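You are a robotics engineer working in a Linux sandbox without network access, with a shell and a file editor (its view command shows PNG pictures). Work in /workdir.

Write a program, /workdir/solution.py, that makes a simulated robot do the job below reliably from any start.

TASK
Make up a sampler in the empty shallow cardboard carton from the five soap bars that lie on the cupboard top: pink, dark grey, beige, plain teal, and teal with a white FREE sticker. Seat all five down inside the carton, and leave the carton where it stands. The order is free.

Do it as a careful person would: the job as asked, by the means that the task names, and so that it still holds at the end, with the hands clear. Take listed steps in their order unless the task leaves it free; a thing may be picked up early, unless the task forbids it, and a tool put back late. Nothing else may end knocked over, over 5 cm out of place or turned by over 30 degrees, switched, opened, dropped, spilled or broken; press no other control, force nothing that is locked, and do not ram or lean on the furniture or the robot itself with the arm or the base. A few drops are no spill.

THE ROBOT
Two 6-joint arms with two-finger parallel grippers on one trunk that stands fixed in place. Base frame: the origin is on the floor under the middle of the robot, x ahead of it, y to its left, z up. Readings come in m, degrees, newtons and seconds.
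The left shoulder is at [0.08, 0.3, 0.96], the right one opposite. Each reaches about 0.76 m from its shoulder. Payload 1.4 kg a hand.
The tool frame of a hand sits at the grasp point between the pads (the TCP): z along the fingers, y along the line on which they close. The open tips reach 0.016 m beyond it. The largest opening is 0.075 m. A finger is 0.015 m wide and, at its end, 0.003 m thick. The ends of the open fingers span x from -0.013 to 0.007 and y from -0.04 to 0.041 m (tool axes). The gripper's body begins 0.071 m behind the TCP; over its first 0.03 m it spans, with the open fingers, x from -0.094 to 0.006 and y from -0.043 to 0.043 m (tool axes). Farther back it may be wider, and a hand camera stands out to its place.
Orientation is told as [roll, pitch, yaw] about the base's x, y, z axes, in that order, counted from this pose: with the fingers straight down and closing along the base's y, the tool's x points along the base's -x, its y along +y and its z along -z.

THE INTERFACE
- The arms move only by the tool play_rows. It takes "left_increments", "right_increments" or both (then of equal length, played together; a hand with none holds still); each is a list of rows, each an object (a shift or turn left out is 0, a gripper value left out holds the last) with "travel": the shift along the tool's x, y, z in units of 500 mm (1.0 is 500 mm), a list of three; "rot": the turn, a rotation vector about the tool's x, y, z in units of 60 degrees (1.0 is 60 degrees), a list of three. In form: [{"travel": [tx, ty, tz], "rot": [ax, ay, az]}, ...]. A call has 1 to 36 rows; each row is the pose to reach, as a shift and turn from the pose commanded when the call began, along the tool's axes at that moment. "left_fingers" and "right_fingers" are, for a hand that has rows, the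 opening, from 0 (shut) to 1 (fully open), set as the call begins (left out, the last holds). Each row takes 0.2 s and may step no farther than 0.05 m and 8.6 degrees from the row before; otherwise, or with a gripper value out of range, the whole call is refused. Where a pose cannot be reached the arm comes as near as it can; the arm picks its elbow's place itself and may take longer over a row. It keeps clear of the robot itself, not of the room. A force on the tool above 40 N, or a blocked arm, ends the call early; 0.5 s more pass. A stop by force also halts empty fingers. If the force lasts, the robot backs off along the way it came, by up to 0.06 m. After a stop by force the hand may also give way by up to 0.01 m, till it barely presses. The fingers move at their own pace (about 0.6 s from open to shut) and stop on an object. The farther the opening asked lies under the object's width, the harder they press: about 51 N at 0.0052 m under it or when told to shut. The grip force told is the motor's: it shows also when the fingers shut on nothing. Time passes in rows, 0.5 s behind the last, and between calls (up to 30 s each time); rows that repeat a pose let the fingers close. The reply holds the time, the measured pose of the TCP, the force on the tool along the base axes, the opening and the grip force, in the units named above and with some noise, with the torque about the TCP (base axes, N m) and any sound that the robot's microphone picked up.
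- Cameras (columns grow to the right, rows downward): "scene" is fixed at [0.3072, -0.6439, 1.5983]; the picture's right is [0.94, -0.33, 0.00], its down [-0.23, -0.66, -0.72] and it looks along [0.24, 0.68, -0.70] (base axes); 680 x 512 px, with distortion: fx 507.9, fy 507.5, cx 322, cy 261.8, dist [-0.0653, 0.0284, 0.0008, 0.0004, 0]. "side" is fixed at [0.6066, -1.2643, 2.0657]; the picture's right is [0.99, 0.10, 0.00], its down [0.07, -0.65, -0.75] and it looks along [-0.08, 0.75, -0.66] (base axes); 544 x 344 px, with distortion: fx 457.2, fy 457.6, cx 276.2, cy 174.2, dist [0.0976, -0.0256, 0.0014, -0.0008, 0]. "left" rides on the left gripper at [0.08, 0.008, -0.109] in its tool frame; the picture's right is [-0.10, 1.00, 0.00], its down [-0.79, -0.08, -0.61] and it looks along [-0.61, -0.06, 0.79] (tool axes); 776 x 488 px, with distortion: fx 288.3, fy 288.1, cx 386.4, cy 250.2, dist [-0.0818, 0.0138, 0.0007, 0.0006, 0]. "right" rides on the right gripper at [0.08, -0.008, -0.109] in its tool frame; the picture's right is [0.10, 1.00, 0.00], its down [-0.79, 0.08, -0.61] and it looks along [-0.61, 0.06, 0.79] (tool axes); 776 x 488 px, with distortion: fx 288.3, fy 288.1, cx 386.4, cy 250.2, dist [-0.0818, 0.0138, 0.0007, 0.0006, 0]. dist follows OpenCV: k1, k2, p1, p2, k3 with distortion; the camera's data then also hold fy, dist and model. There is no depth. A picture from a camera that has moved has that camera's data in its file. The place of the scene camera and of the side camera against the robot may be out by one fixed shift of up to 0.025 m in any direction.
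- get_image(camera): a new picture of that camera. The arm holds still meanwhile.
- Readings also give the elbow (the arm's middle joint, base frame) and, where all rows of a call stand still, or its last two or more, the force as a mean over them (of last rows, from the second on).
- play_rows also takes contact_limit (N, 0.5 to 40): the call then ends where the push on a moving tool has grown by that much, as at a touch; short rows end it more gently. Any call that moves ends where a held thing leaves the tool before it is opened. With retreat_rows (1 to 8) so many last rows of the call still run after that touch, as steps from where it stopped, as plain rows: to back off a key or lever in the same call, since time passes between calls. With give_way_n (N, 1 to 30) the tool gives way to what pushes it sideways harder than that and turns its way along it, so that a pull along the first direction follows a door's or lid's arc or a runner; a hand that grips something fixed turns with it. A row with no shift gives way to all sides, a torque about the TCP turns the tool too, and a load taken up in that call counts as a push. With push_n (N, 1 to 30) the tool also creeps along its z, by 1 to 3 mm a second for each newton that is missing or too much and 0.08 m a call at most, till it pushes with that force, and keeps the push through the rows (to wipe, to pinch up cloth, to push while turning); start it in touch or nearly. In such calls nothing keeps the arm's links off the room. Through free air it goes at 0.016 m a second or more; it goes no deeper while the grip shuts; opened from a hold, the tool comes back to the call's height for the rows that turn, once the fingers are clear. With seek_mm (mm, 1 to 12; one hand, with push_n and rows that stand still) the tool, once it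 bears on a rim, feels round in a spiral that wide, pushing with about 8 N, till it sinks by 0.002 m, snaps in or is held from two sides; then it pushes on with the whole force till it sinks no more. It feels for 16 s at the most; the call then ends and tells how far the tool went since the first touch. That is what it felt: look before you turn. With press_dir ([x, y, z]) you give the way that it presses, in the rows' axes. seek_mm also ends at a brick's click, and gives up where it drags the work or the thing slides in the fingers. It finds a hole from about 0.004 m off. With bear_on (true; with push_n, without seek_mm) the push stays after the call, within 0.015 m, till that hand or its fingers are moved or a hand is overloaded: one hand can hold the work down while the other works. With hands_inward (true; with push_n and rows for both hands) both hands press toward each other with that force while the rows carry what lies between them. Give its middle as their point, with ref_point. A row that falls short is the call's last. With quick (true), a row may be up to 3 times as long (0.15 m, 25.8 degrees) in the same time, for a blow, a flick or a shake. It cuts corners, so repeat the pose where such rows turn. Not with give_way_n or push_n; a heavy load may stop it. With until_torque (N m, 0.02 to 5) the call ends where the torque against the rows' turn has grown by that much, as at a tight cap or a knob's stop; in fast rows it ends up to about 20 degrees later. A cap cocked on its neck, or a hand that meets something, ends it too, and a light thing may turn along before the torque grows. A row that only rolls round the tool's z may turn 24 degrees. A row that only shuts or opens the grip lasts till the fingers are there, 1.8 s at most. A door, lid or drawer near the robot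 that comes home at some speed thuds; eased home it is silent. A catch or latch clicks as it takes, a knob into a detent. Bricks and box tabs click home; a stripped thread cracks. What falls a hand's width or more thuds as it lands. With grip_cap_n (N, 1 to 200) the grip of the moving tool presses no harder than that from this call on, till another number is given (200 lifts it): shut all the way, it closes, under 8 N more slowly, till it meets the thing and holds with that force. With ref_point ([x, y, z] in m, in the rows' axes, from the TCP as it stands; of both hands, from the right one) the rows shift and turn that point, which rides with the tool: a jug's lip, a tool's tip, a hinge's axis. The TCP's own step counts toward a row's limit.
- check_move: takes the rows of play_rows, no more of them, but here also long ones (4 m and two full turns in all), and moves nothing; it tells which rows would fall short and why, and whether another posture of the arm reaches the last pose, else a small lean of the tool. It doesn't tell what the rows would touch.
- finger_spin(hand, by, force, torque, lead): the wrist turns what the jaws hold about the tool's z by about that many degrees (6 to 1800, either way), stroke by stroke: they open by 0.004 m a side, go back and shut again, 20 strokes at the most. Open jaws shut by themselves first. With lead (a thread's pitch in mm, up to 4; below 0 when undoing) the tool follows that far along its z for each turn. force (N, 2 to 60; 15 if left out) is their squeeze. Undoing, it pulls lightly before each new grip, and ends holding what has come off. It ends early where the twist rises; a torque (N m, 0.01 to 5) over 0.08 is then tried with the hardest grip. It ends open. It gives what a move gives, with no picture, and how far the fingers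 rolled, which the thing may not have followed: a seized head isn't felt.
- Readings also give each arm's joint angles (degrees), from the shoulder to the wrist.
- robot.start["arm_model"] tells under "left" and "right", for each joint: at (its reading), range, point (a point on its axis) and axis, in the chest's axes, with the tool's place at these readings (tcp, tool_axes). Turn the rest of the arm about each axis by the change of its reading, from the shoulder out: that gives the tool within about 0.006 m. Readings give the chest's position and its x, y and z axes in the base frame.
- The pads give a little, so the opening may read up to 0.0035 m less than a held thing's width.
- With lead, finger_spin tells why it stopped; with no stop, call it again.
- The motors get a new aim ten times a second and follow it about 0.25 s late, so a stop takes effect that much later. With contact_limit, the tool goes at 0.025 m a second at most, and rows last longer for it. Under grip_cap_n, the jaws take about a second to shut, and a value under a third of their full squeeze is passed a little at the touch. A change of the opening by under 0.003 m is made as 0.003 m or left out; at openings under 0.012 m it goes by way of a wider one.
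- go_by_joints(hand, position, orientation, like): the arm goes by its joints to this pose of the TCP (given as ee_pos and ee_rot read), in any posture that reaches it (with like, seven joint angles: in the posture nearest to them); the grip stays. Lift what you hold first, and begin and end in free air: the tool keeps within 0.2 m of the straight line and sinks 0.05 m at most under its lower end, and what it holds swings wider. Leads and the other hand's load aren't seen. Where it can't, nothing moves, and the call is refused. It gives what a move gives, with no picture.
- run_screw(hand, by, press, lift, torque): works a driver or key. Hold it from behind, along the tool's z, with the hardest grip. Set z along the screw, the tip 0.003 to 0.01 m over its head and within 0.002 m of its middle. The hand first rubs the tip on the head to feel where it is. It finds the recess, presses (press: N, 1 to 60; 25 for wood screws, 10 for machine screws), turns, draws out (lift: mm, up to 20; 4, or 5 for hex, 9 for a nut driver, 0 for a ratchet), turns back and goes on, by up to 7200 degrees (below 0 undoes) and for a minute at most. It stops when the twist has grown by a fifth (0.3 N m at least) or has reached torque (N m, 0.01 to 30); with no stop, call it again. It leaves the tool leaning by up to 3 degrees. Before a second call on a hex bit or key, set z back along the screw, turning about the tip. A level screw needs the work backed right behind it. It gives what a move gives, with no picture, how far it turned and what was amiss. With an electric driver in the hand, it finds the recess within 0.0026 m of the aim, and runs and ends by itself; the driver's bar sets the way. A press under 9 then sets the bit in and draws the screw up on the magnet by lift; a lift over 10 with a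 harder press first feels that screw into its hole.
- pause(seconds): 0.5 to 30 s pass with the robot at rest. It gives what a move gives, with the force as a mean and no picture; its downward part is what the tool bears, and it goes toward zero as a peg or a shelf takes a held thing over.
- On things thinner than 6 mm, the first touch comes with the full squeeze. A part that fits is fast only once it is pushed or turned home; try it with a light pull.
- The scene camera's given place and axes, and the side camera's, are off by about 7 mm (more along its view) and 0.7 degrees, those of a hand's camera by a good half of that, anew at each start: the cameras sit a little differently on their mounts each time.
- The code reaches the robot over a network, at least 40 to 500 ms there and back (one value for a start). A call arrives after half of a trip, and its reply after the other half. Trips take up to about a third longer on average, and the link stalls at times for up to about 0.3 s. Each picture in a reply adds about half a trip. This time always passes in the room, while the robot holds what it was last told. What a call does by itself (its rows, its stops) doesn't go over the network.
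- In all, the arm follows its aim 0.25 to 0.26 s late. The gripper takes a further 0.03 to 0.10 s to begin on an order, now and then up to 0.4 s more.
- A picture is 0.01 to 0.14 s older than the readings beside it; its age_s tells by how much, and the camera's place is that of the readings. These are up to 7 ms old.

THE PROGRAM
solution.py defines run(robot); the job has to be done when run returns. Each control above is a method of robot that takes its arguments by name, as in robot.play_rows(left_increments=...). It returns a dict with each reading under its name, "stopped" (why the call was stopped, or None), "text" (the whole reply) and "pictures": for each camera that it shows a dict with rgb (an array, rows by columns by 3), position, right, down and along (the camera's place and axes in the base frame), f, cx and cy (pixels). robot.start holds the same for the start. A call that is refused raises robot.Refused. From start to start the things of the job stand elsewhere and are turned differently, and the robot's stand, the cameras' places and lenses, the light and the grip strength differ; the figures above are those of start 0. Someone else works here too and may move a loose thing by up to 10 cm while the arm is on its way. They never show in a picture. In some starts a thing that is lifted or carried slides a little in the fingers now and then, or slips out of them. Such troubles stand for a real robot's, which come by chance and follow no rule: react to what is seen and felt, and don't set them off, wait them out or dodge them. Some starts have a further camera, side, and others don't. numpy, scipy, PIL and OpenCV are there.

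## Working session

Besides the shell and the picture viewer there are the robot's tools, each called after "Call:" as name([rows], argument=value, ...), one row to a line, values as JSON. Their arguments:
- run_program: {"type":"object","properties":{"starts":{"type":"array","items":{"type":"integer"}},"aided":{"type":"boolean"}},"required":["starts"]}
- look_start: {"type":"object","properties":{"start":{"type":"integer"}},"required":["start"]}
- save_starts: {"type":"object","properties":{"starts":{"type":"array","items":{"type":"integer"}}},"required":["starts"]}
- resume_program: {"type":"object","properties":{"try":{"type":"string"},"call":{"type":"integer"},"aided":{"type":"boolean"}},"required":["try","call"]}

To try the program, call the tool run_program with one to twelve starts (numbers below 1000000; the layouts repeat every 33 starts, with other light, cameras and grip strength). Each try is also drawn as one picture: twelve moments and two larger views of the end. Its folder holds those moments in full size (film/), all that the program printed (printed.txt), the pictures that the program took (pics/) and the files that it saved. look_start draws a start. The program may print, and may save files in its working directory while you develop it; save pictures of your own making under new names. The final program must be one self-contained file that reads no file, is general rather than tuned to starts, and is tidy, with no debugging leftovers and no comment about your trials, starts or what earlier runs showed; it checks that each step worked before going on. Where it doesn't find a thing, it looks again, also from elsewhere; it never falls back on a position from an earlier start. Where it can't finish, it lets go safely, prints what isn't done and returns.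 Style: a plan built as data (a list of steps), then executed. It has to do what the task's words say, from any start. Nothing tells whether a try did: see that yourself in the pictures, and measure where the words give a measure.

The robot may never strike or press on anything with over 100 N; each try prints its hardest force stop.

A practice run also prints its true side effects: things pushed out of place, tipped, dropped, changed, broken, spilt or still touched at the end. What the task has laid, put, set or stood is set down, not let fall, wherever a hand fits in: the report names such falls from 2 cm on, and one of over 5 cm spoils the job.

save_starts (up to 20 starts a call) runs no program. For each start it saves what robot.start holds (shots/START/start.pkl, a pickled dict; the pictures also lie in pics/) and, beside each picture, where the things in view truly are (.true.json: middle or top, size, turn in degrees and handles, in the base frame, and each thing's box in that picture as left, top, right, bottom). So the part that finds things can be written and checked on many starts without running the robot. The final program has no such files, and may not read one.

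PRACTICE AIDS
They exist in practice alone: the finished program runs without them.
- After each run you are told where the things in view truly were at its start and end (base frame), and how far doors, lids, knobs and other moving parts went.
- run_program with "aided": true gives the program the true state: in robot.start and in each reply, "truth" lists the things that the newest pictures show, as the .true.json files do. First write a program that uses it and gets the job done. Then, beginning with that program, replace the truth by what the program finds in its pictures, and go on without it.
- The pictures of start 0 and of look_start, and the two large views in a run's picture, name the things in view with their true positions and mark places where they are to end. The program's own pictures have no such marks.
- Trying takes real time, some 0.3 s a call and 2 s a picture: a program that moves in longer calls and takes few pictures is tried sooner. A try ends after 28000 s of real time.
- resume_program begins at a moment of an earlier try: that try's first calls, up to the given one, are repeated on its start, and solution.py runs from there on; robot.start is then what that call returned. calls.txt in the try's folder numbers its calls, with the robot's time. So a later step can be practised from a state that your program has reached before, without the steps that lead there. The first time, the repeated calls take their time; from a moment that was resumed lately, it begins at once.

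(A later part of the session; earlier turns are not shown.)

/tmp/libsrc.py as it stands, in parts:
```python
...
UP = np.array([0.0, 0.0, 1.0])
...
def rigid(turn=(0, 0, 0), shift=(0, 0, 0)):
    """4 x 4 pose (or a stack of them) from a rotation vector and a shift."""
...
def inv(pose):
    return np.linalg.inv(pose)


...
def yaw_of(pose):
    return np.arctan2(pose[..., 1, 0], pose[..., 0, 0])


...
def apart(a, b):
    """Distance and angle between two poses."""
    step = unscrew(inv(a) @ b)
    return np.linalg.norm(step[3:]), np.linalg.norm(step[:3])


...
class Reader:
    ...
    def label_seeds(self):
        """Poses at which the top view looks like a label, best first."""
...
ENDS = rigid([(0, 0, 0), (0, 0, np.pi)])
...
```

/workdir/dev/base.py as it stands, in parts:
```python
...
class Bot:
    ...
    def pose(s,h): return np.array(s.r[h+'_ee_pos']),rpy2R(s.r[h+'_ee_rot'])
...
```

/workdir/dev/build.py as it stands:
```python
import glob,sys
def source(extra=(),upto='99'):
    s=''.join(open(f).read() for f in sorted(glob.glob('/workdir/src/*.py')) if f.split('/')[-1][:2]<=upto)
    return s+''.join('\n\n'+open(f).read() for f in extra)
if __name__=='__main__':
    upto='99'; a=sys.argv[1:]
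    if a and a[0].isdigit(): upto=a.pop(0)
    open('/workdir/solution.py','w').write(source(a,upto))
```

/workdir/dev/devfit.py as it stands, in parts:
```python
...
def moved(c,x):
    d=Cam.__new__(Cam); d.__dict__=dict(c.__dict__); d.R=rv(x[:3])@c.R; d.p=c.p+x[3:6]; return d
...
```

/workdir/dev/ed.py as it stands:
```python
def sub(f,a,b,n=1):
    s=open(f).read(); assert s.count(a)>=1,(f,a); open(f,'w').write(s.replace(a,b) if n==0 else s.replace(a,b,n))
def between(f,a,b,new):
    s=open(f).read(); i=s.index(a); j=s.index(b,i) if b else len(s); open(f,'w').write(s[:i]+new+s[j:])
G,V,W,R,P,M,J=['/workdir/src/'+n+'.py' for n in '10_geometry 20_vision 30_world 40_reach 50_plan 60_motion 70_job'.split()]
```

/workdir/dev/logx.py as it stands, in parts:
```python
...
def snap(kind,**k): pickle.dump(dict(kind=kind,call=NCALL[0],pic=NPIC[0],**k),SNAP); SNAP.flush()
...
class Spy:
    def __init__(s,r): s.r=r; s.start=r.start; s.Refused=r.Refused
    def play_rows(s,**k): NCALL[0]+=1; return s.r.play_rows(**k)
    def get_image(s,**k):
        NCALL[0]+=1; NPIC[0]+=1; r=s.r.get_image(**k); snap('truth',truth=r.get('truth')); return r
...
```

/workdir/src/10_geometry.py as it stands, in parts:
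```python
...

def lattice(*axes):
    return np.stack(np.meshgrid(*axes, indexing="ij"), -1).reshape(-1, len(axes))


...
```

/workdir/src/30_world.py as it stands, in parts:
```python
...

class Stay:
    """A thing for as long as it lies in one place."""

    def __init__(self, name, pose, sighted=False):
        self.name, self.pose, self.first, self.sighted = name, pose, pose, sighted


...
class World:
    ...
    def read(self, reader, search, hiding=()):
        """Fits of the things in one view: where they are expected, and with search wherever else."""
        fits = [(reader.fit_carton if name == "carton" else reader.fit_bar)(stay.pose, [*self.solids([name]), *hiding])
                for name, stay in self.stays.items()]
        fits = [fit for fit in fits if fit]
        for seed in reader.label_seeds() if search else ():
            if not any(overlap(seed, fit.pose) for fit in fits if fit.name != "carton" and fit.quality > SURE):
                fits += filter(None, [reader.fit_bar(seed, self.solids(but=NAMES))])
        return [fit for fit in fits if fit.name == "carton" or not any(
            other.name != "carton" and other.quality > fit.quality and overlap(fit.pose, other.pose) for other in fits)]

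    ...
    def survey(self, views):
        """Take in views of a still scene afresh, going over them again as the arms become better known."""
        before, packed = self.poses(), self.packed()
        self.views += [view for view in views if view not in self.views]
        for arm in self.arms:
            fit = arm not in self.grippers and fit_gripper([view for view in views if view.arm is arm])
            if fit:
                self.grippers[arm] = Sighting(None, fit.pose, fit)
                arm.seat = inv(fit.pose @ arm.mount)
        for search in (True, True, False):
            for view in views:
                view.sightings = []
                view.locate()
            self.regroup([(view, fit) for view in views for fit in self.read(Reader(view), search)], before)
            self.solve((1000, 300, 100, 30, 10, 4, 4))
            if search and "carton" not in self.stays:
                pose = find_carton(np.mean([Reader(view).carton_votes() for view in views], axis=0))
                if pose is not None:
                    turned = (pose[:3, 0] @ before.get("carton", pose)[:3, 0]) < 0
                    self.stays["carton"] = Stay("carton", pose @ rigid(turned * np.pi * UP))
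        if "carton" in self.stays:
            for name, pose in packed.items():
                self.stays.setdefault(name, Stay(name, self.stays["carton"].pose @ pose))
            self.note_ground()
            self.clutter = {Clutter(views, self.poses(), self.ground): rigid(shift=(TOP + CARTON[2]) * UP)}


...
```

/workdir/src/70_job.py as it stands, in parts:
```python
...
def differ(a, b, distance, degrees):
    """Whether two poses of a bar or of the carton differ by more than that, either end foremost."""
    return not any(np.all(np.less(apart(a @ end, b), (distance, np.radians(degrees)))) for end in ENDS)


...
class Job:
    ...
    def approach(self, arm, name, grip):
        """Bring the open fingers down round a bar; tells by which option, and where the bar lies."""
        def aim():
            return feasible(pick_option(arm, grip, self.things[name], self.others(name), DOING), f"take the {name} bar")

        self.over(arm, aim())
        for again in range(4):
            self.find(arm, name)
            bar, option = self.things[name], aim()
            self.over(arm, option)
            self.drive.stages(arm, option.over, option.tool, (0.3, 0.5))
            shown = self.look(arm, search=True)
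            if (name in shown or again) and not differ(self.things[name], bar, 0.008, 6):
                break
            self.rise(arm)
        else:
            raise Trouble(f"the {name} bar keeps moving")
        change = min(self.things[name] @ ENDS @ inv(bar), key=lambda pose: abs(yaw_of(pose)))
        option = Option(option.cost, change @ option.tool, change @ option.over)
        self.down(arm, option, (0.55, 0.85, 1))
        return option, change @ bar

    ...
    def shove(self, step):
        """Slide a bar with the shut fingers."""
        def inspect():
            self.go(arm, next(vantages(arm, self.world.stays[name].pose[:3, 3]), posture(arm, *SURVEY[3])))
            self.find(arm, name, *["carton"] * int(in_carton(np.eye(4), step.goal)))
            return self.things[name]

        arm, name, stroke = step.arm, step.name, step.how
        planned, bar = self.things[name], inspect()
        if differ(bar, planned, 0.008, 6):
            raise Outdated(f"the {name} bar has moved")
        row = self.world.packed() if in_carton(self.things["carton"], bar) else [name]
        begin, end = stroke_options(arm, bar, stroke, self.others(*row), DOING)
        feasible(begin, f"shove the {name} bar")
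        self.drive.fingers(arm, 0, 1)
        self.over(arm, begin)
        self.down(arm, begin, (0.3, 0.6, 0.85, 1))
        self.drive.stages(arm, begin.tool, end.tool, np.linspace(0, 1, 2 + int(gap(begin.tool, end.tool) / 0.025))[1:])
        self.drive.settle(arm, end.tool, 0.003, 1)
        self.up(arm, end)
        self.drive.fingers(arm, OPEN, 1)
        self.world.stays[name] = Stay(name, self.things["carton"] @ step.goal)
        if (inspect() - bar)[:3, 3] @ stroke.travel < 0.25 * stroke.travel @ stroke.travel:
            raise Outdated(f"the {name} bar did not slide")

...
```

```bash
cd /workdir/runs; grep -h -B1 "| stroke" 017_start{0,17,3,4,16}/log.txt | grep -v "^--" | awk '/down/{d=$2" "$6" "$8" last "$(NF-4)" "$(NF-5); sub(/F.*/,""); n=split($0,a," "); d=$2" lean"$6" sl"$8" last "a[n]; next} {sub(/.*\| /,""); print d,$0}'
```

```text
#75 lean35 sl0.33 last 0,0,1 stroke -3,-3,-4 -1,0,-1
#91 lean44 sl0.30 last 0,0,1 stroke 0,1,14 1,2,8 2,3,6
#109 lean41 sl0.18 last 1,0,1 stroke -1,-1,2 -2,-1,-4 1,0,0
#129 lean53 sl0.36 last 0,1,2 stroke 2,0,13 2,2,11 3,2,11
#151 lean50 sl0.21 last -1,0,-4 stroke -3,0,-3 1,-1,1
#170 lean56 sl0.21 last 1,-1,0 stroke -3,-4,2 0,0,1
#225 lean35 sl0.28 last 0,-1,-1 stroke -3,-2,-5 2,1,1
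#244 lean44 sl0.28 last 0,1,2 stroke -3,1,-3 -1,2,-1
#304 lean56 sl0.04 last 1,0,-1 stroke 4,0,0 0,0,-2 -1,0,-2 0,0,-2
#324 lean30 sl0.27 last 0,0,-3 stroke 3,11,-3 -2,-4,-3 -3,-4,-2 -1,-1,-1
#378 lean35 sl0.20 last 0,0,3 stroke 0,1,10 3,2,8 4,2,6
#399 lean35 sl0.21 last 0,1,1 stroke -1,2,10 1,1,9 4,2,5
#420 lean35 sl0.15 last -2,0,-1 stroke 4,-3,0 -1,0,-1 0,-1,-1 -1,1,-1
#110 lean47 sl0.20 last -1,0,0 stroke -4,3,-5 0,0,-5 1,-1,-2
#129 lean38 sl0.18 last -1,0,-2 stroke -4,5,0 2,0,0
#148 lean38 sl0.18 last 0,0,-7 stroke -4,4,1 0,0,9 3,1,4
#168 lean50 sl0.32 last -1,0,5 stroke -3,5,-2 0,0,0
#188 lean53 sl0.29 last -2,-1,-6 stroke -3,5,3 1,2,2
#238 lean47 sl0.20 last 0,0,-7 stroke -8,3,-5 3,1,16 7,1,13
#255 lean38 sl0.16 last 0,1,-1 stroke -4,7,3 3,0,3 2,0,3
#409 lean59 sl0.24 last -1,0,-4 stroke 3,4,-4 -2,0,-3 -2,-1,-3
#69 lean41 sl0.15 last 0,0,-4 stroke -9,-4,-6 2,1,-4 1,2,0
#120 lean30 sl0.35 last 1,0,-3 stroke -7,1,2 0,2,6 3,3,5
#138 lean35 sl0.37 last -1,0,1 stroke 0,3,16 6,5,15 9,6,14
#158 lean44 sl0.36 last 1,0,1 stroke -4,1,6 1,-1,2
#279 lean41 sl0.23 last -1,0,-2 stroke 5,13,-3 -1,-3,-3 -2,-2,-3 -2,-4,-2
#78 lean25 sl0.28 last 0,0,0 stroke -3,5,1 0,-1,-1
#97 lean35 sl0.49 last 0,-1,-3 stroke 3,3,16 2,5,15 6,5,14
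#116 lean38 sl0.60 last 0,0,0 stroke -5,2,-4 1,0,0
#133 lean44 sl0.61 last 1,-1,0 stroke -5,4,-6 -1,-2,-1
#216 lean53 sl0.18 last 1,1,-2 stroke 4,2,-1 0,0,-1 0,-1,0 1,1,1
#237 lean35 sl0.20 last 0,-1,-2 stroke 3,-2,-5 -3,0,-4 -2,1,-2
#321 lean15 sl0.22 last 0,0,-6 stroke -1,3,-1 1,0,1 1,1,1 1,0,1
#78 lean30 sl0.39 last 0,0,0 stroke 0,3,13 7,2,14 8,1,13
#97 lean38 sl0.29 last -1,1,-1 stroke -2,3,-3 -1,1,-2
#114 lean41 sl0.48 last 0,0,1 stroke 0,5,-5 -2,0,-4 0,0,-1
#132 lean47 sl0.54 last 1,0,0 stroke -1,3,-5 0,1,-2
#506 lean25 sl0.58 last 0,0,-1 stroke -2,-2,-4 0,1,0 0,-1,0
#628 lean59 sl0.21 last -1,-1,-1 stroke -1,4,-2 0,-1,1 3,1,3 1,1,-5
#649 lean38 sl0.51 last 1,0,1 stroke -1,3,3 0,0,1
#695 lean50 sl0.18 last 1,0,0 stroke -2,3,-4 0,1,1
```

```bash
cd /workdir/dev; head -c 600 ../runs/017_start0/calls.txt; python3 - <<'E'
from ed import *
sub(G,'''def lattice(''','''def aligned(pose, like):
    """The pose of a box, or that with its other end foremost, whichever is nearer to the given one."""
    return pose @ rigid(np.pi * UP * (pose[:3, 0] @ like[:3, 0] < 0))


def lattice(''')
between(W,"        fits = [(reader.fit_carton if","        for seed in reader.label_seeds()",'''        fits = []
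        for name, stay in self.stays.items():
            fit, solids = reader.fit_carton if name == "carton" else reader.fit_bar, [*self.solids([name]), *hiding]
            tries = (fit(stay.pose @ jolt, solids) for jolt in JOLTS[:1 if stay.sighted else None])
            fits += itertools.islice(filter(None, tries), 1)
''')
sub(W,'''

class Stay:''','''# Where to seek a thing that has not been seen since it was moved.
JOLTS = rigid(np.outer([0, 0.18, -0.18, 0, 0, 0.36, -0.36], UP), np.outer([0, 0, 0, 0.01, -0.01, 0, 0], (0, 1, 0)))


class Stay:''')
between(W,"                    turned = (pose","        if \"carton\" in self.stays:\n            for name, pose in packed",'''                    self.stays["carton"] = Stay("carton", aligned(pose, before.get("carton", pose)))
''')
sub(J,"change = min(self.things[name] @ ENDS @ inv(bar), key=lambda pose: abs(yaw_of(pose)))","change = aligned(self.things[name], bar) @ inv(bar)")
sub(J,'''Stay(name, self.things["carton"] @ step.goal)''','''Stay(name, aligned(self.things["carton"] @ step.goal, bar))''')
sub(J,"    return not any(np.all(np.less(apart(a @ end, b), (distance, np.radians(degrees)))) for end in ENDS)","    return not np.all(np.less(apart(aligned(a, b), b), (distance, np.radians(degrees))))")
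sub('logx.py',"    def play_rows(s,**k): NCALL[0]+=1; return s.r.play_rows(**k)",'''    def play_rows(s,**k):
        NCALL[0]+=1; r=s.r.play_rows(**k); snap('rows',args=k,reply={a:b for a,b in r.items() if a not in('pictures','truth','text')}); return r''')
E
grep -n "differ(" ../src/70_job.py; python3 build.py logx.py
```

```text
1 1.8 s play_rows
2 2.9 s play_rows
3 5.2 s play_rows
4 7.0 s play_rows
5 8.1 s play_rows
6 9.9 s play_rows
7 10.1 s get_image
8 12.2 s play_rows
9 12.3 s get_image
10 15.9 s play_rows
11 16.1 s get_image
12 18.8 s play_rows
13 18.9 s get_image
14 20.6 s play_rows
15 20.8 s get_image
16 23.5 s play_rows
17 23.6 s get_image
18 26.8 s play_rows
19 28.9 s play_rows
20 29.0 s get_image
21 31.2 s play_rows
22 31.4 s get_image
23 35.0 s play_rows
24 35.2 s get_image
25 37.9 s play_rows
26 38.0 s get_image
27 39.8 s play_rows
28 39.9 s get_image
29 42.6 s play_rows
30 42.8 s get_image
31 75.9 s play_19:def differ(a, b, distance, degrees):
69:        if differ(self.drive.tool(arm), option.over, 0.025, 12):
129:        return foreseen.keys() == after.keys() and not any(differ(after[name], foreseen[name], 0.004, 4) for name in after)
161:            if (name in shown or again) and not differ(self.things[name], bar, 0.008, 6):
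202:            if not differ(slot(), aimed, 0.005, 3) and not differ(inv(self.grip), inv(grip), 0.004, 4):
228:        if differ(bar, planned, 0.008, 6):
```

Call:
run_program(starts=[16,8,9], aided=true)

```text
start 16: the program ran to its end; ended at 528 s after 327 calls; force stops 0; side effects: none; picture: runs/018_start16/film.png
truly, at the start (base frame, m): soap bar middle [0.535, 0.272, 0.87], turned -156.0 degrees; soap carton middle [0.629, 0.046, 0.891], turned -47.0 degrees; soap bar middle [0.654, -0.289, 0.87], turned 32.0 degrees; soap bar middle [0.523, 0.391, 0.87], turned 5.0 degrees; soap bar middle [0.685, 0.27, 0.87], turned 137.0 degrees; stickered soap bar middle [0.505, -0.267, 0.87], turned -105.0 degrees; right cupboard door middle [0.431, -0.374, 0.67], turned to 0.0 degrees (shut 0.0, open 108.0); kitchen scale tare button middle [0.514, -0.515, 0.879], slid to -0.0 (shut 0.0, open 0.002); left cupboard door middle [0.431, 0.174, 0.67], turned to 0.0 degrees (shut 0.0, open 108.0); kitchen scale middle [0.6, -0.46, 0.869], turned -90.0 degrees; rubber stamp middle [0.802, -0.3, 0.899], turned -90.0 degrees
truly, at the end (base frame, m): soap bar middle [0.702, -0.03, 0.874], turned -137.0 degrees; soap carton middle [0.643, 0.035, 0.891], turned -47.0 degrees; soap bar middle [0.605, 0.078, 0.895], turned 43.0 degrees; soap bar middle [0.661, 0.018, 0.874], turned 42.0 degrees; soap bar middle [0.613, 0.079, 0.874], turned -137.0 degrees; stickered soap bar middle [0.671, 0.022, 0.895], turned -137.0 degrees; kitchen scale tare button middle [0.514, -0.515, 0.879], slid to -0.0 (shut 0.0, open 0.002); kitchen scale middle [0.6, -0.46, 0.869], turned -90.0 degrees
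truly, parts that move: right cupboard door turns from 0 (shut) to 108 (open) degrees: 0 at the start, 0 to 0 on the way, 0 at the end; kitchen scale tare button slides from 0 (shut) to 2 (open) mm: -0 at the start, -0 to -0 on the way, -0 at the end; left cupboard door turns from 0 (shut) to 108 (open) degrees: 0 at the start, 0 to 0 on the way, 0 at the end
All five bars are seated in the carton.

start 8: the program ran to its end; ended at 311 s after 211 calls; force stops 0; side effects: none; picture: runs/018_start8/film.png
truly, at the start (base frame, m): soap bar middle [0.497, 0.145, 0.87], turned -5.0 degrees; soap carton middle [0.5, -0.04, 0.891], turned -90.0 degrees; soap bar middle [0.459, -0.397, 0.87], turned 38.0 degrees; soap bar middle [0.446, 0.28, 0.87], turned -19.0 degrees; soap bar middle [0.657, 0.07, 0.87], turned 124.0 degrees; stickered soap bar middle [0.508, -0.25, 0.87], turned 72.0 degrees; right cupboard door middle [0.381, -0.474, 0.67], turned to 0.0 degrees (shut 0.0, open 108.0); kitchen scale middle [0.55, -0.56, 0.869], turned -90.0 degrees; kitchen scale tare button middle [0.464, -0.615, 0.879], slid to -0.0 (shut 0.0, open 0.002); left cupboard door middle [0.381, 0.074, 0.67], turned to 0.0 degrees (shut 0.0, open 108.0); rubber stamp middle [0.752, -0.4, 0.899], turned -90.0 degrees
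truly, at the end (base frame, m): soap bar middle [0.506, -0.002, 0.895], turned 1.0 degrees; soap carton middle [0.5, -0.04, 0.891], turned -90.0 degrees; soap bar middle [0.51, -0.124, 0.874], turned -1.0 degrees; soap bar middle [0.51, -0.04, 0.874], turned 0.0 degrees; soap bar middle [0.515, -0.087, 0.895], turned -179.0 degrees; stickered soap bar middle [0.509, 0.044, 0.874], turned 0.0 degrees; kitchen scale tare button middle [0.464, -0.615, 0.879], slid to -0.0 (shut 0.0, open 0.002); kitchen scale middle [0.55, -0.56, 0.869], turned -90.0 degrees; right cupboard door middle [0.381, -0.474, 0.67], turned to 0.0 degrees (shut 0.0, open 108.0)
truly, parts that move: right cupboard door turns from 0 (shut) to 108 (open) degrees: 0 at the start, 0 to 0 on the way, 0 at the end; kitchen scale tare button slides from 0 (shut) to 2 (open) mm: -0 at the start, -0 to -0 on the way, -0 at the end; left cupboard door turns from 0 (shut) to 108 (open) degrees: 0 at the start, 0 to 0 on the way, 0 at the end
Planning anew: the plain teal bar did not slide.
All five bars are seated in the carton.

start 9: the program ran to its end; ended at 446 s after 210 calls; force stops 0; side effects: none; picture: runs/018_start9/film.png
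truly, at the start (base frame, m): soap bar middle [0.47, 0.17, 0.87], turned 0.0 degrees; soap carton middle [0.573, -0.05, 0.891], turned 38.0 degrees; soap bar middle [0.52, -0.386, 0.87], turned -24.0 degrees; soap bar middle [0.466, 0.281, 0.87], turned -76.0 degrees; soap bar middle [0.689, 0.24, 0.87], turned -67.0 degrees; stickered soap bar middle [0.499, -0.267, 0.87], turned 176.0 degrees; right cupboard door middle [0.381, -0.474, 0.67], turned to 0.0 degrees (shut 0.0, open 108.0); kitchen scale middle [0.55, -0.56, 0.869], turned -90.0 degrees; left cupboard door middle [0.381, 0.074, 0.67], turned to 0.0 degrees (shut 0.0, open 108.0); kitchen scale tare button middle [0.464, -0.615, 0.879], slid to -0.0 (shut 0.0, open 0.002); rubber stamp middle [0.752, -0.4, 0.899], turned -90.0 degrees
truly, at the end (base frame, m): soap bar middle [0.513, -0.1, 0.874], turned -68.0 degrees; soap carton middle [0.573, -0.05, 0.891], turned 38.0 degrees; soap bar middle [0.591, -0.045, 0.874], turned -52.0 degrees; soap bar middle [0.651, -0.01, 0.874], turned -54.0 degrees; soap bar middle [0.522, -0.095, 0.895], turned -52.0 degrees; stickered soap bar middle [0.627, -0.028, 0.895], turned -143.0 degrees; kitchen scale tare button middle [0.464, -0.615, 0.879], slid to -0.0 (shut 0.0, open 0.002); kitchen scale middle [0.55, -0.56, 0.869], turned -90.0 degrees; right cupboard door middle [0.381, -0.474, 0.67], turned to 0.0 degrees (shut 0.0, open 108.0)
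truly, parts that move: right cupboard door turns from 0 (shut) to 108 (open) degrees: 0 at the start, 0 to 0 on the way, 0 at the end; left cupboard door turns from 0 (shut) to 108 (open) degrees: 0 at the start, 0 to 0 on the way, 0 at the end; kitchen scale tare button slides from 0 (shut) to 2 (open) mm: -0 at the start, -0 to -0 on the way, -0 at the end
All five bars are seated in the carton.
```

```bash
cd /workdir; ls; ls runs; wc -l src/*; cat dev/build.py; cat dev/logx.py
```

```text
dev
pics
runs
shots
solution.py
src
start0
view
002_start0
003_start0
004_start12
004_start14
004_start7
004_start8
005_start0
006_start0
007_start0
007_start13
007_start14
008_start2
009_start0
009_start2
010_start0
011_start1
011_start10
011_start16
011_start17
011_start19
011_start3
011_start5
011_start7
012_start1
013_start1
014_start1
015_start1
016_start1
016_start3
016_start4
016_start5
016_start6
016_start7
017_start0
017_start16
017_start17
017_start3
017_start4
018_start16
018_start8
018_start9
  192 src/10_geometry.py
  382 src/20_vision.py
  226 src/30_world.py
  220 src/40_reach.py
  291 src/50_plan.py
   87 src/60_motion.py
  290 src/70_job.py
 1688 total
import glob,sys
def source(extra=(),upto='99'):
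    s=''.join(open(f).read() for f in sorted(glob.glob('/workdir/src/*.py')) if f.split('/')[-1][:2]<=upto)
    return s+''.join('\n\n'+open(f).read() for f in extra)
if __name__=='__main__':
    upto='99'; a=sys.argv[1:]
    if a and a[0].isdigit(): upto=a.pop(0)
    open('/workdir/solution.py','w').write(source(a,upto))
import time,pickle
np.set_printoptions(precision=1,suppress=True,linewidth=220)
LOG=open('log.txt','w'); T0=time.time(); NCALL=[0]
def say(*a): print(*a,file=LOG,flush=True)
SNAP=open('snaps.pkl','wb'); NPIC=[0]
def snap(kind,**k): pickle.dump(dict(kind=kind,call=NCALL[0],pic=NPIC[0],**k),SNAP); SNAP.flush()
def sh(n): return 't' if n=='plain teal' else n[0]
def pp(p): return '(%.0f,%.0f,%.0f|%.0f%s)'%(*(p[:3,3]*1000),np.degrees(yaw_of(p)),'' if p[2,2]>.999 else ' tilt%.0f'%np.degrees(np.arccos(p[2,2])))
GN=[(l,o) for l in (0,14,26,37,46) for o in (0,18,35)]
def show(st):
    g=st.goal; how=GN[[x is st.how for x in GRIPS].index(True)] if st.action=='carry' else ((st.how.spot[:2]*1000).astype(int).tolist(),(st.how.travel[:2]*1000).astype(int).tolist())
    lev=level_of(np.eye(4),g)
    return f"{st.action[0]}:{st.name[:3]}:{st.arm.name[0].upper()}{how}>{'T' if lev is None else lev}({g[0,3]*1000:.0f},{g[1,3]*1000:.0f},{np.degrees(yaw_of(g))%180:.0f})".replace(' ','')
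def wrap(cls,name):
    def deco(f):
        orig=getattr(cls,name); setattr(cls,name,lambda s,*a,**k:f(orig,s,*a,**k))
    return deco
class Spy:
    def __init__(s,r): s.r=r; s.start=r.start; s.Refused=r.Refused
    def play_rows(s,**k):
        NCALL[0]+=1; r=s.r.play_rows(**k); snap('rows',args=k,reply={a:b for a,b in r.items() if a not in('pictures','truth','text')}); return r
    def get_image(s,**k):
        NCALL[0]+=1; NPIC[0]+=1; r=s.r.get_image(**k); snap('truth',truth=r.get('truth')); return r
@wrap(Planner,'plan')
def _(o,s):
    t=time.time(); snap('plan',things={n:p for n,p in s.things.items() if isinstance(n,str)},arms=[vars(a) for a in s.arms],ground=s.ground); p=o(s); say('PLAN #%d %.0fs'%(NCALL[0],time.time()-t),' '.join(map(show,p)),'LEFT' if s.bars(None) else ''); return p
@wrap(World,'survey')
def _(o,s,V):
    t=time.time(); b=s.poses(); o(s,V); snap('survey',before=b,after=s.poses(),arms=[dict(vars(a)) for a in s.arms],poses=[v.pose for v in V],clutter=[np.float16(c.distances) for c in s.clutter]); say('SURVEY #%d %.0fs'%(NCALL[0],time.time()-t),' '.join(''.join(sh(x.stay.name) for x in v.sightings) or '-' for v in V),' '.join(sh(n)+pp(p) for n,p in s.poses().items()))
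@wrap(Sighting,'surprise')
def _(o,s,v):
    r=o(s,v); s.sur=r; return r
@wrap(Reader,'fit_held')
def _(o,s,g):
    r=o(s,g); d=None if r is None else unscrew(g@inv(r)); Reader.note=' held None' if r is None else ' held %s %s'%(np.degrees(d[:3]),d[3:]*1000); return r
@wrap(Job,'look')
def _(o,s,arm,search=False):
    before={n:(x.pose,x.sighted) for n,x in s.world.stays.items()}; a0=dict(vars(arm)); g0=s.grip
    Reader.note=''; r=o(s,arm,search); v=s.world.views[-1]
    snap('look',before=before,after=s.world.poses(),arm=a0,grip=g0,width=v.width,search=search,shown=r,pose=v.pose)
    say('  look #%d'%NCALL[0],' '.join(sh(x.stay.name)+('%.1f'%x.sur if hasattr(x,'sur') else '+') for x in v.sightings),'wob %.1f'%np.linalg.norm(unscrew(v.wobble)/WOBBLE)+Reader.note); return r
@wrap(Job,'do')
def _(o,s,st):
    say('STEP #%d t=%.0f'%(NCALL[0],time.time()-T0),show(st))
    try: r=o(s,st)
    except Trouble as e: say('  TROUBLE #%d'%NCALL[0],type(e).__name__,str(e)[:110],'w %.4f'%s.drive.width(st.arm)); raise
    P=s.world.poses(); say('  done',r,pp(inv(P['carton'])@P[st.name]),'carton',pp(P['carton'])); return r
@wrap(Job,'release')
def _(o,s,arm,name,opt,slot):
    c=s.things['carton']; bar=s.drive.tool(arm)@inv(s.grip); say('  release aim',pp(inv(c)@slot),'believed',pp(inv(c)@bar)); snap('release',name=name,believed=inv(c)@bar,aim=inv(c)@slot); o(s,arm,name,opt,slot)
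@wrap(Job,'down')
def _(o,s,arm,opt,shares):
    s.drive.errs=[]
    try: o(s,arm,opt,shares)
    finally: say('  down #%d cost %.1f lean %.0f slack %.2f'%(NCALL[0],opt.cost,np.degrees(np.arccos(-opt.tool[2,2])),arm.slack(opt.tool)),' '.join(s.drive.errs),'F',np.array(s.drive.reply[arm.name+'_force'])); s.drive.errs=[]
@wrap(Job,'up')
def _(o,s,arm,opt):
    pre=s.drive.errs; s.drive.errs=[]; w=s.drive.width(arm)
    try: o(s,arm,opt)
    finally: say('  up w %.4f'%w,' '.join(s.drive.errs),'| stroke '+' '.join(pre) if w<.01 else '')
Driver.errs=[]
@wrap(Driver,'line')
def _(o,s,arm,pose,*a):
    o(s,arm,pose,*a); e=(s.tool(arm)[:3,3]-pose[:3,3])*1000; s.errs=s.errs+['%.0f,%.0f,%.0f'%tuple(np.round(e)+0)]
_run=run
def run(robot):
    try: _run(Spy(robot))
    except Exception:
        import traceback; say(traceback.format_exc()); raise
    say('END #%d t=%.0f'%(NCALL[0],time.time()-T0))
```

```bash
cd /workdir; cat src/60_motion.py
```

```text
# ------------------------------------------------------------------------------------ motion

class Trouble(Exception):
    """A step went wrong, and the things may now lie anywhere."""


class Outdated(Trouble):
    """A step no longer fits the things as they have just been seen."""


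class Driver:
    """Moves the arms to true poses, by way of their error models and readings."""

    def __init__(self, robot):
        self.robot, self.reply = robot, robot.start

    def joints(self, arm):
        return arm.invert(arm.reading(self.reply))

    def tool(self, arm):
        return arm.tool(self.joints(arm))

    def width(self, arm):
        return self.reply[arm.name + "_width"]

    def view(self, arm):
        return View(arm, self.robot.get_image(camera=arm.name)["pictures"][arm.name], self.width(arm))

    def play(self, arm, poses, **options):
        """Pass through poses, given as they should read, and come to rest at the last."""
        poses = list(poses) + [poses[-1]]
        for first in range(0, len(poses), 36):
            origin = inv(arm.reading(self.reply))
            steps = [unscrew(origin @ pose) for pose in poses[first:first + 36]]
            rows = [{"travel": (s[3:] / 0.5).tolist(), "rot": (np.degrees(s[:3]) / 60).tolist()} for s in steps]
            try:
                self.reply = self.robot.play_rows(**{arm.name + "_increments": rows}, **options)
            except self.robot.Refused as refusal:
                raise Trouble(f"the {arm.name} arm refused to move: {refusal}") from refusal
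            if self.reply["stopped"]:
                raise Trouble(f"the {arm.name} arm was stopped: {self.reply['stopped']}")

    def follow(self, arm, way, stride, **options):
        """Play way(share), for share from 0 to 1, in as few rows as the stride allows."""
        for count in itertools.count(1):
            poses = [way(share) for share in np.linspace(0, 1, count + 1)]
            if all(np.all(np.less(apart(a, b), (stride, 3 * stride))) for a, b in zip(poses, poses[1:])):
                return self.play(arm, poses[1:], **options)

    def swing(self, arm, pose, points=None):
        """Go by the joints, in an arc that keeps the points (tool frame) well over the carton."""
        points = hand_points(OPEN) if points is None else points
        begin, end = self.joints(arm), arm.joints_for(pose)
        length = max(apart(self.tool(arm), pose) * np.array([1, 0.1]))

        def way(share):
            joints = begin + share * (end - begin)
            tool = arm.tool(joints)
            lack = max(RIM + 0.035 - lowest(tool, points), 0) * min(min(share, 1 - share) * length / 0.04, 1)
            joints[1] -= lack / np.linalg.norm(tool[:2, 3] - arm.foot[:2])
            return arm.frames(joints)[-1]

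        self.follow(arm, way, 0.035)

    def line(self, arm, pose, stride=0.015):
        begin, end = arm.reading(self.reply), arm.frames(arm.joints_for(pose))[-1]
        self.follow(arm, lambda share: blend(begin, end, share), stride)

    def settle(self, arm, pose, within=0.0015, tries=2):
        """Work off what the soft joints have left undone; tells how far off the tool remains."""
        for _ in range(tries):
            if np.all(np.less(apart(self.tool(arm), pose), (within, 7 * within))):
                break
            self.line(arm, pose)
        return gap(self.tool(arm), pose)

    def stages(self, arm, begin, end, shares):
        """Go along a line in stages, each of which makes up for what the last fell short."""
        for share in shares:
            self.line(arm, blend(begin, end, share))

    def fingers(self, arm, width, rows=4):
        share = float(np.clip(width / OPEN, 0, 1))
        self.play(arm, [arm.reading(self.reply)] * rows, **{arm.name + "_fingers": share})
        return self.width(arm)
```

```bash
cd /workdir; cat src/70_job.py
```

```text
# --------------------------------------------------------------------------------------- job

# Poses of the left hand (x, y, z, heading, lean); the right hand's are their mirror images.
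PARK = (0.30, 0.40, 1.10, 10, 35)
SURVEY = ((0.42, 0.30, 1.06, 0, 25), (0.40, 0.33, 0.99, 25, 8), (0.46, 0.29, 1.00, -45, 25),
          (0.58, 0.24, 1.03, 0, 35), (0.50, 0.14, 1.02, 15, 35), (0.44, 0.14, 1.06, -35, 25))
SEARCH = ((0.36, 0.26, 1.04, 0, 5), (0.55, 0.36, 1.03, 10, 30), (0.62, 0.30, 1.02, -10, 42),
          (0.56, 0.08, 1.03, -25, 38), (0.42, 0.04, 1.03, -40, 12))
# Small departures from a planned place that may make setting down easier.
NUDGES = lattice(*[np.arange(-2, 3) * 0.003] * 2, np.radians([-3, 0, 3]))


def posture(arm, x, y, z, heading, lean):
    return hand_pose((x, y * arm.side, z), np.radians(heading) * arm.side, np.radians(lean))


def differ(a, b, distance, degrees):
    """Whether two poses of a bar or of the carton differ by more than that, either end foremost."""
    return not np.all(np.less(apart(aligned(a, b), b), (distance, np.radians(degrees))))


def feasible(option, what):
    if np.isinf(option.cost):
        raise Outdated(f"there is no way to {what}")
    return option


class Job:
    """Executes steps, and checks by sight and by feel that each has worked."""

    def __init__(self, robot):
        self.drive = Driver(robot)
        self.world = World([Arm(name, robot.start) for name in ("left", "right")])
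        self.things = {}                      # as last seen, and as the arm that saw them has to take them
        self.grip = None                      # the tool in the frame of the bar that is held
        self.out = set(self.world.arms)       # the arms that are not parked

    # Getting about

    def load(self):
        """The points that ride with the working hand."""
        hand = hand_points(OPEN)
        return hand if self.grip is None else np.vstack([hand, put(inv(self.grip), BAR_POINTS)])

    def rise(self, arm):
        """Lift the hand until it is clear of everything."""
        for _ in range(3):
            tool = self.drive.tool(arm)
            lack = RIM + 0.014 - lowest(tool, self.load())
            if lack > 0.004:
                self.drive.line(arm, hover(arm, tool[None], np.array([lack]), 0)[0][0])

    def go(self, arm, pose):
        for other in self.out - {arm}:
            self.park(other)
        self.out.add(arm)
        self.rise(arm)
        self.drive.swing(arm, pose, self.load())

    def park(self, arm):
        self.rise(arm)
        self.drive.swing(arm, posture(arm, *PARK))
        self.out.discard(arm)

    def over(self, arm, option):
        """Come to rest over the place of an option."""
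        if differ(self.drive.tool(arm), option.over, 0.025, 12):
            self.go(arm, option.over)
        self.drive.settle(arm, option.over, 0.003, 1)

    def down(self, arm, option, shares):
        self.drive.stages(arm, option.over, option.tool, shares)
        if self.drive.settle(arm, option.tool) > 0.008:
            raise Trouble(f"the {arm.name} hand did not get down to its place")

    def up(self, arm, option):
        self.drive.stages(arm, option.tool, option.over, (0.4, 1))
        self.rise(arm)

    # Looking

    def survey(self):
        """Look over the whole top with both hands, and from more places if something is missing."""
        views = []
        for tour in (SURVEY, SEARCH):
            for arm in self.world.arms:
                for pose in tour:
                    self.go(arm, posture(arm, *pose))
                    views.append(self.drive.view(arm))
            self.world.survey(views)
            if len(self.world.stays) > len(NAMES):
                break

    def look(self, arm, search=False):
        """Take a picture from where the hand is; tells which things it shows."""
        reader, hiding = Reader(self.drive.view(arm)), []
        if self.grip is not None:
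            grip = reader.fit_held(self.grip)
            self.grip = self.grip if grip is None else grip
            hiding = [(arm.tool(reader.view.joints) @ inv(self.grip), BAR + 0.003)]
        shown = self.world.observe(reader, search, hiding)
        self.things = self.world.seen_from(reader.view)
        return shown

    def find(self, arm, *names):
        """See things from where the hand is, or else from elsewhere."""
        shown = self.look(arm, search=self.grip is None)
        for name in names:
            for pose in list(vantages(arm, self.world.stays[name].pose[:3, 3])):
                if name not in shown:
                    self.go(arm, shifted(pose, max(RIM + 0.025 - lowest(pose, self.load()), 0) * UP))
                    shown |= self.look(arm, search=self.grip is None)
            if name not in shown:
                raise Trouble(f"the {name} is not where it was")

    def others(self, *names):
        return {name: pose for name, pose in self.things.items() if name not in names}

    # Steps

    def do(self, step):
        """Execute a step; tells whether the things now lie as the plan has foreseen."""
        before = self.things = self.world.flattened()
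        {"carry": self.carry, "shove": self.shove}[step.action](step)
        after = self.world.flattened()
        foreseen = {**before, step.name: after["carton"] @ step.goal}
        return foreseen.keys() == after.keys() and not any(differ(after[name], foreseen[name], 0.004, 4) for name in after)

    def carry(self, step):
        """Take a bar to its goal; if that fails with the bar still in hand, put it back."""
        arm, name = step.arm, step.name
        origin, bar = self.approach(arm, name, step.how)
        try:
            self.take(arm, name, origin, bar)
            self.place(arm, name, step.goal)
        except Trouble:
            if self.holds(arm):
                self.rise(arm)
                self.over(arm, origin)
                self.down(arm, origin, (0.3, 0.6, 0.85, 1))
                self.release(arm, name, origin, bar)
            raise

    def holds(self, arm):
        return self.grip is not None and abs(self.drive.width(arm) - 2 * BAR[1]) < 0.005

    def approach(self, arm, name, grip):
        """Bring the open fingers down round a bar; tells by which option, and where the bar lies."""
        def aim():
            return feasible(pick_option(arm, grip, self.things[name], self.others(name), DOING), f"take the {name} bar")

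        self.over(arm, aim())
        for again in range(4):
            self.find(arm, name)
            bar, option = self.things[name], aim()
            self.over(arm, option)
            self.drive.stages(arm, option.over, option.tool, (0.3, 0.5))
            shown = self.look(arm, search=True)
            if (name in shown or again) and not differ(self.things[name], bar, 0.008, 6):
                break
            self.rise(arm)
        else:
            raise Trouble(f"the {name} bar keeps moving")
        change = aligned(self.things[name], bar) @ inv(bar)
        option = Option(option.cost, change @ option.tool, change @ option.over)
        self.down(arm, option, (0.55, 0.85, 1))
        return option, change @ bar

    def take(self, arm, name, option, bar):
        self.drive.fingers(arm, 0)
        self.grip = gripped(inv(bar) @ self.drive.tool(arm))
        if not self.holds(arm):
            raise Trouble(f"the fingers did not close on the {name} bar")
        del self.world.stays[name], self.things[name]
        self.up(arm, option)

    def place(self, arm, name, goal):
        """Set the held bar down at a goal in the carton's frame."""
        def slot():
            return self.things["carton"] @ goal

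        def aim():
            slots = slot() @ rigid(np.outer(NUDGES[:, 2], UP), NUDGES * (1, 1, 0))
            departure = ((NUDGES / (0.005, 0.005, 0.07)) ** 2).sum(1)
            options = place_options(arm, self.grip, slots, self.things, DOING, FINE_SLANTS)
            return feasible(cheapest(options, departure), f"set the {name} bar down")

        self.over(arm, aim())
        for _ in range(3):
            if in_carton(np.eye(4), goal):
                self.find(arm, "carton")
            else:
                self.look(arm)
            aimed, grip, option = slot(), self.grip, aim()
            self.over(arm, option)
            self.drive.stages(arm, option.over, option.tool, (0.15, 0.35))
            self.look(arm)
            if not self.holds(arm):
                raise Trouble(f"the {name} bar has slipped out")
            if not differ(slot(), aimed, 0.005, 3) and not differ(inv(self.grip), inv(grip), 0.004, 4):
                break
            self.rise(arm)
        change = slot() @ inv(aimed)
        option = Option(option.cost, change @ option.tool, change @ option.over)
        self.down(arm, option, (0.45, 0.7, 0.9, 1))
        self.release(arm, name, option, aimed)
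        self.find(arm, name)

    def release(self, arm, name, option, slot):
        bar = self.drive.tool(arm) @ inv(self.grip)
        self.drive.fingers(arm, RELEASE)
        self.grip = None
        self.world.stays[name] = Stay(name, flat(*bar[:2, 3], slot[2, 3], yaw_of(bar)))
        self.up(arm, option)
        self.drive.fingers(arm, OPEN, 1)

    def shove(self, step):
        """Slide a bar with the shut fingers."""
        def inspect():
            self.go(arm, next(vantages(arm, self.world.stays[name].pose[:3, 3]), posture(arm, *SURVEY[3])))
            self.find(arm, name, *["carton"] * int(in_carton(np.eye(4), step.goal)))
            return self.things[name]

        arm, name, stroke = step.arm, step.name, step.how
        planned, bar = self.things[name], inspect()
        if differ(bar, planned, 0.008, 6):
            raise Outdated(f"the {name} bar has moved")
        row = self.world.packed() if in_carton(self.things["carton"], bar) else [name]
        begin, end = stroke_options(arm, bar, stroke, self.others(*row), DOING)
        feasible(begin, f"shove the {name} bar")
        self.drive.fingers(arm, 0, 1)
        self.over(arm, begin)
        self.down(arm, begin, (0.3, 0.6, 0.85, 1))
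        self.drive.stages(arm, begin.tool, end.tool, np.linspace(0, 1, 2 + int(gap(begin.tool, end.tool) / 0.025))[1:])
        self.drive.settle(arm, end.tool, 0.003, 1)
        self.up(arm, end)
        self.drive.fingers(arm, OPEN, 1)
        self.world.stays[name] = Stay(name, aligned(self.things["carton"] @ step.goal, bar))
        if (inspect() - bar)[:3, 3] @ stroke.travel < 0.25 * stroke.travel @ stroke.travel:
            raise Outdated(f"the {name} bar did not slide")

    def let_go(self):
        """Open the hands where they are, and take them out of the way."""
        self.grip = None
        for arm, _ in itertools.product(list(self.out), range(3)):
            with contextlib.suppress(Trouble):
                if arm in self.out:
                    if 0.01 < self.drive.width(arm) < RELEASE - 0.003:
                        self.drive.fingers(arm, RELEASE)
                    self.park(arm)
                    self.drive.fingers(arm, OPEN, 1)

    def undone(self):
        """The bars that are not known to lie seated in the carton."""
        poses = self.world.poses()
        return [name for name in NAMES
                if name not in poses or "carton" not in poses or level_of(poses["carton"], poses[name]) is None]


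def gripped(tool):
    """The tool in the frame of a bar, once the closing fingers have centred and squared that."""
    squared = rigid(np.cross(tool[:3, 1], (0, np.sign(tool[1, 1]), 0))) @ tool
    squared[:3, 3] = tool[:3, 3] * (1, 0, 1)
    return squared


def run(robot):
    job, failures, lost = Job(robot), [], True
    for _ in range(40):
        step = None
        try:
            if lost:
                job.survey()
            plan = Planner(job.world, failures).plan() if "carton" in job.world.stays else []
            if not plan and (lost or not job.undone()) or len(failures) > 12:
                break
            lost = not plan
            for step in plan:
                if not job.do(step):
                    break
        except Trouble as trouble:
            print(f"Planning anew: {trouble}.")
            failures += [step] if step else []
            lost = not isinstance(trouble, Outdated)
            job.let_go()
    job.let_go()
    undone = job.undone()
    print(f"Not seated in the carton: {', '.join(undone)}." if undone else "All five bars are seated in the carton.")
```

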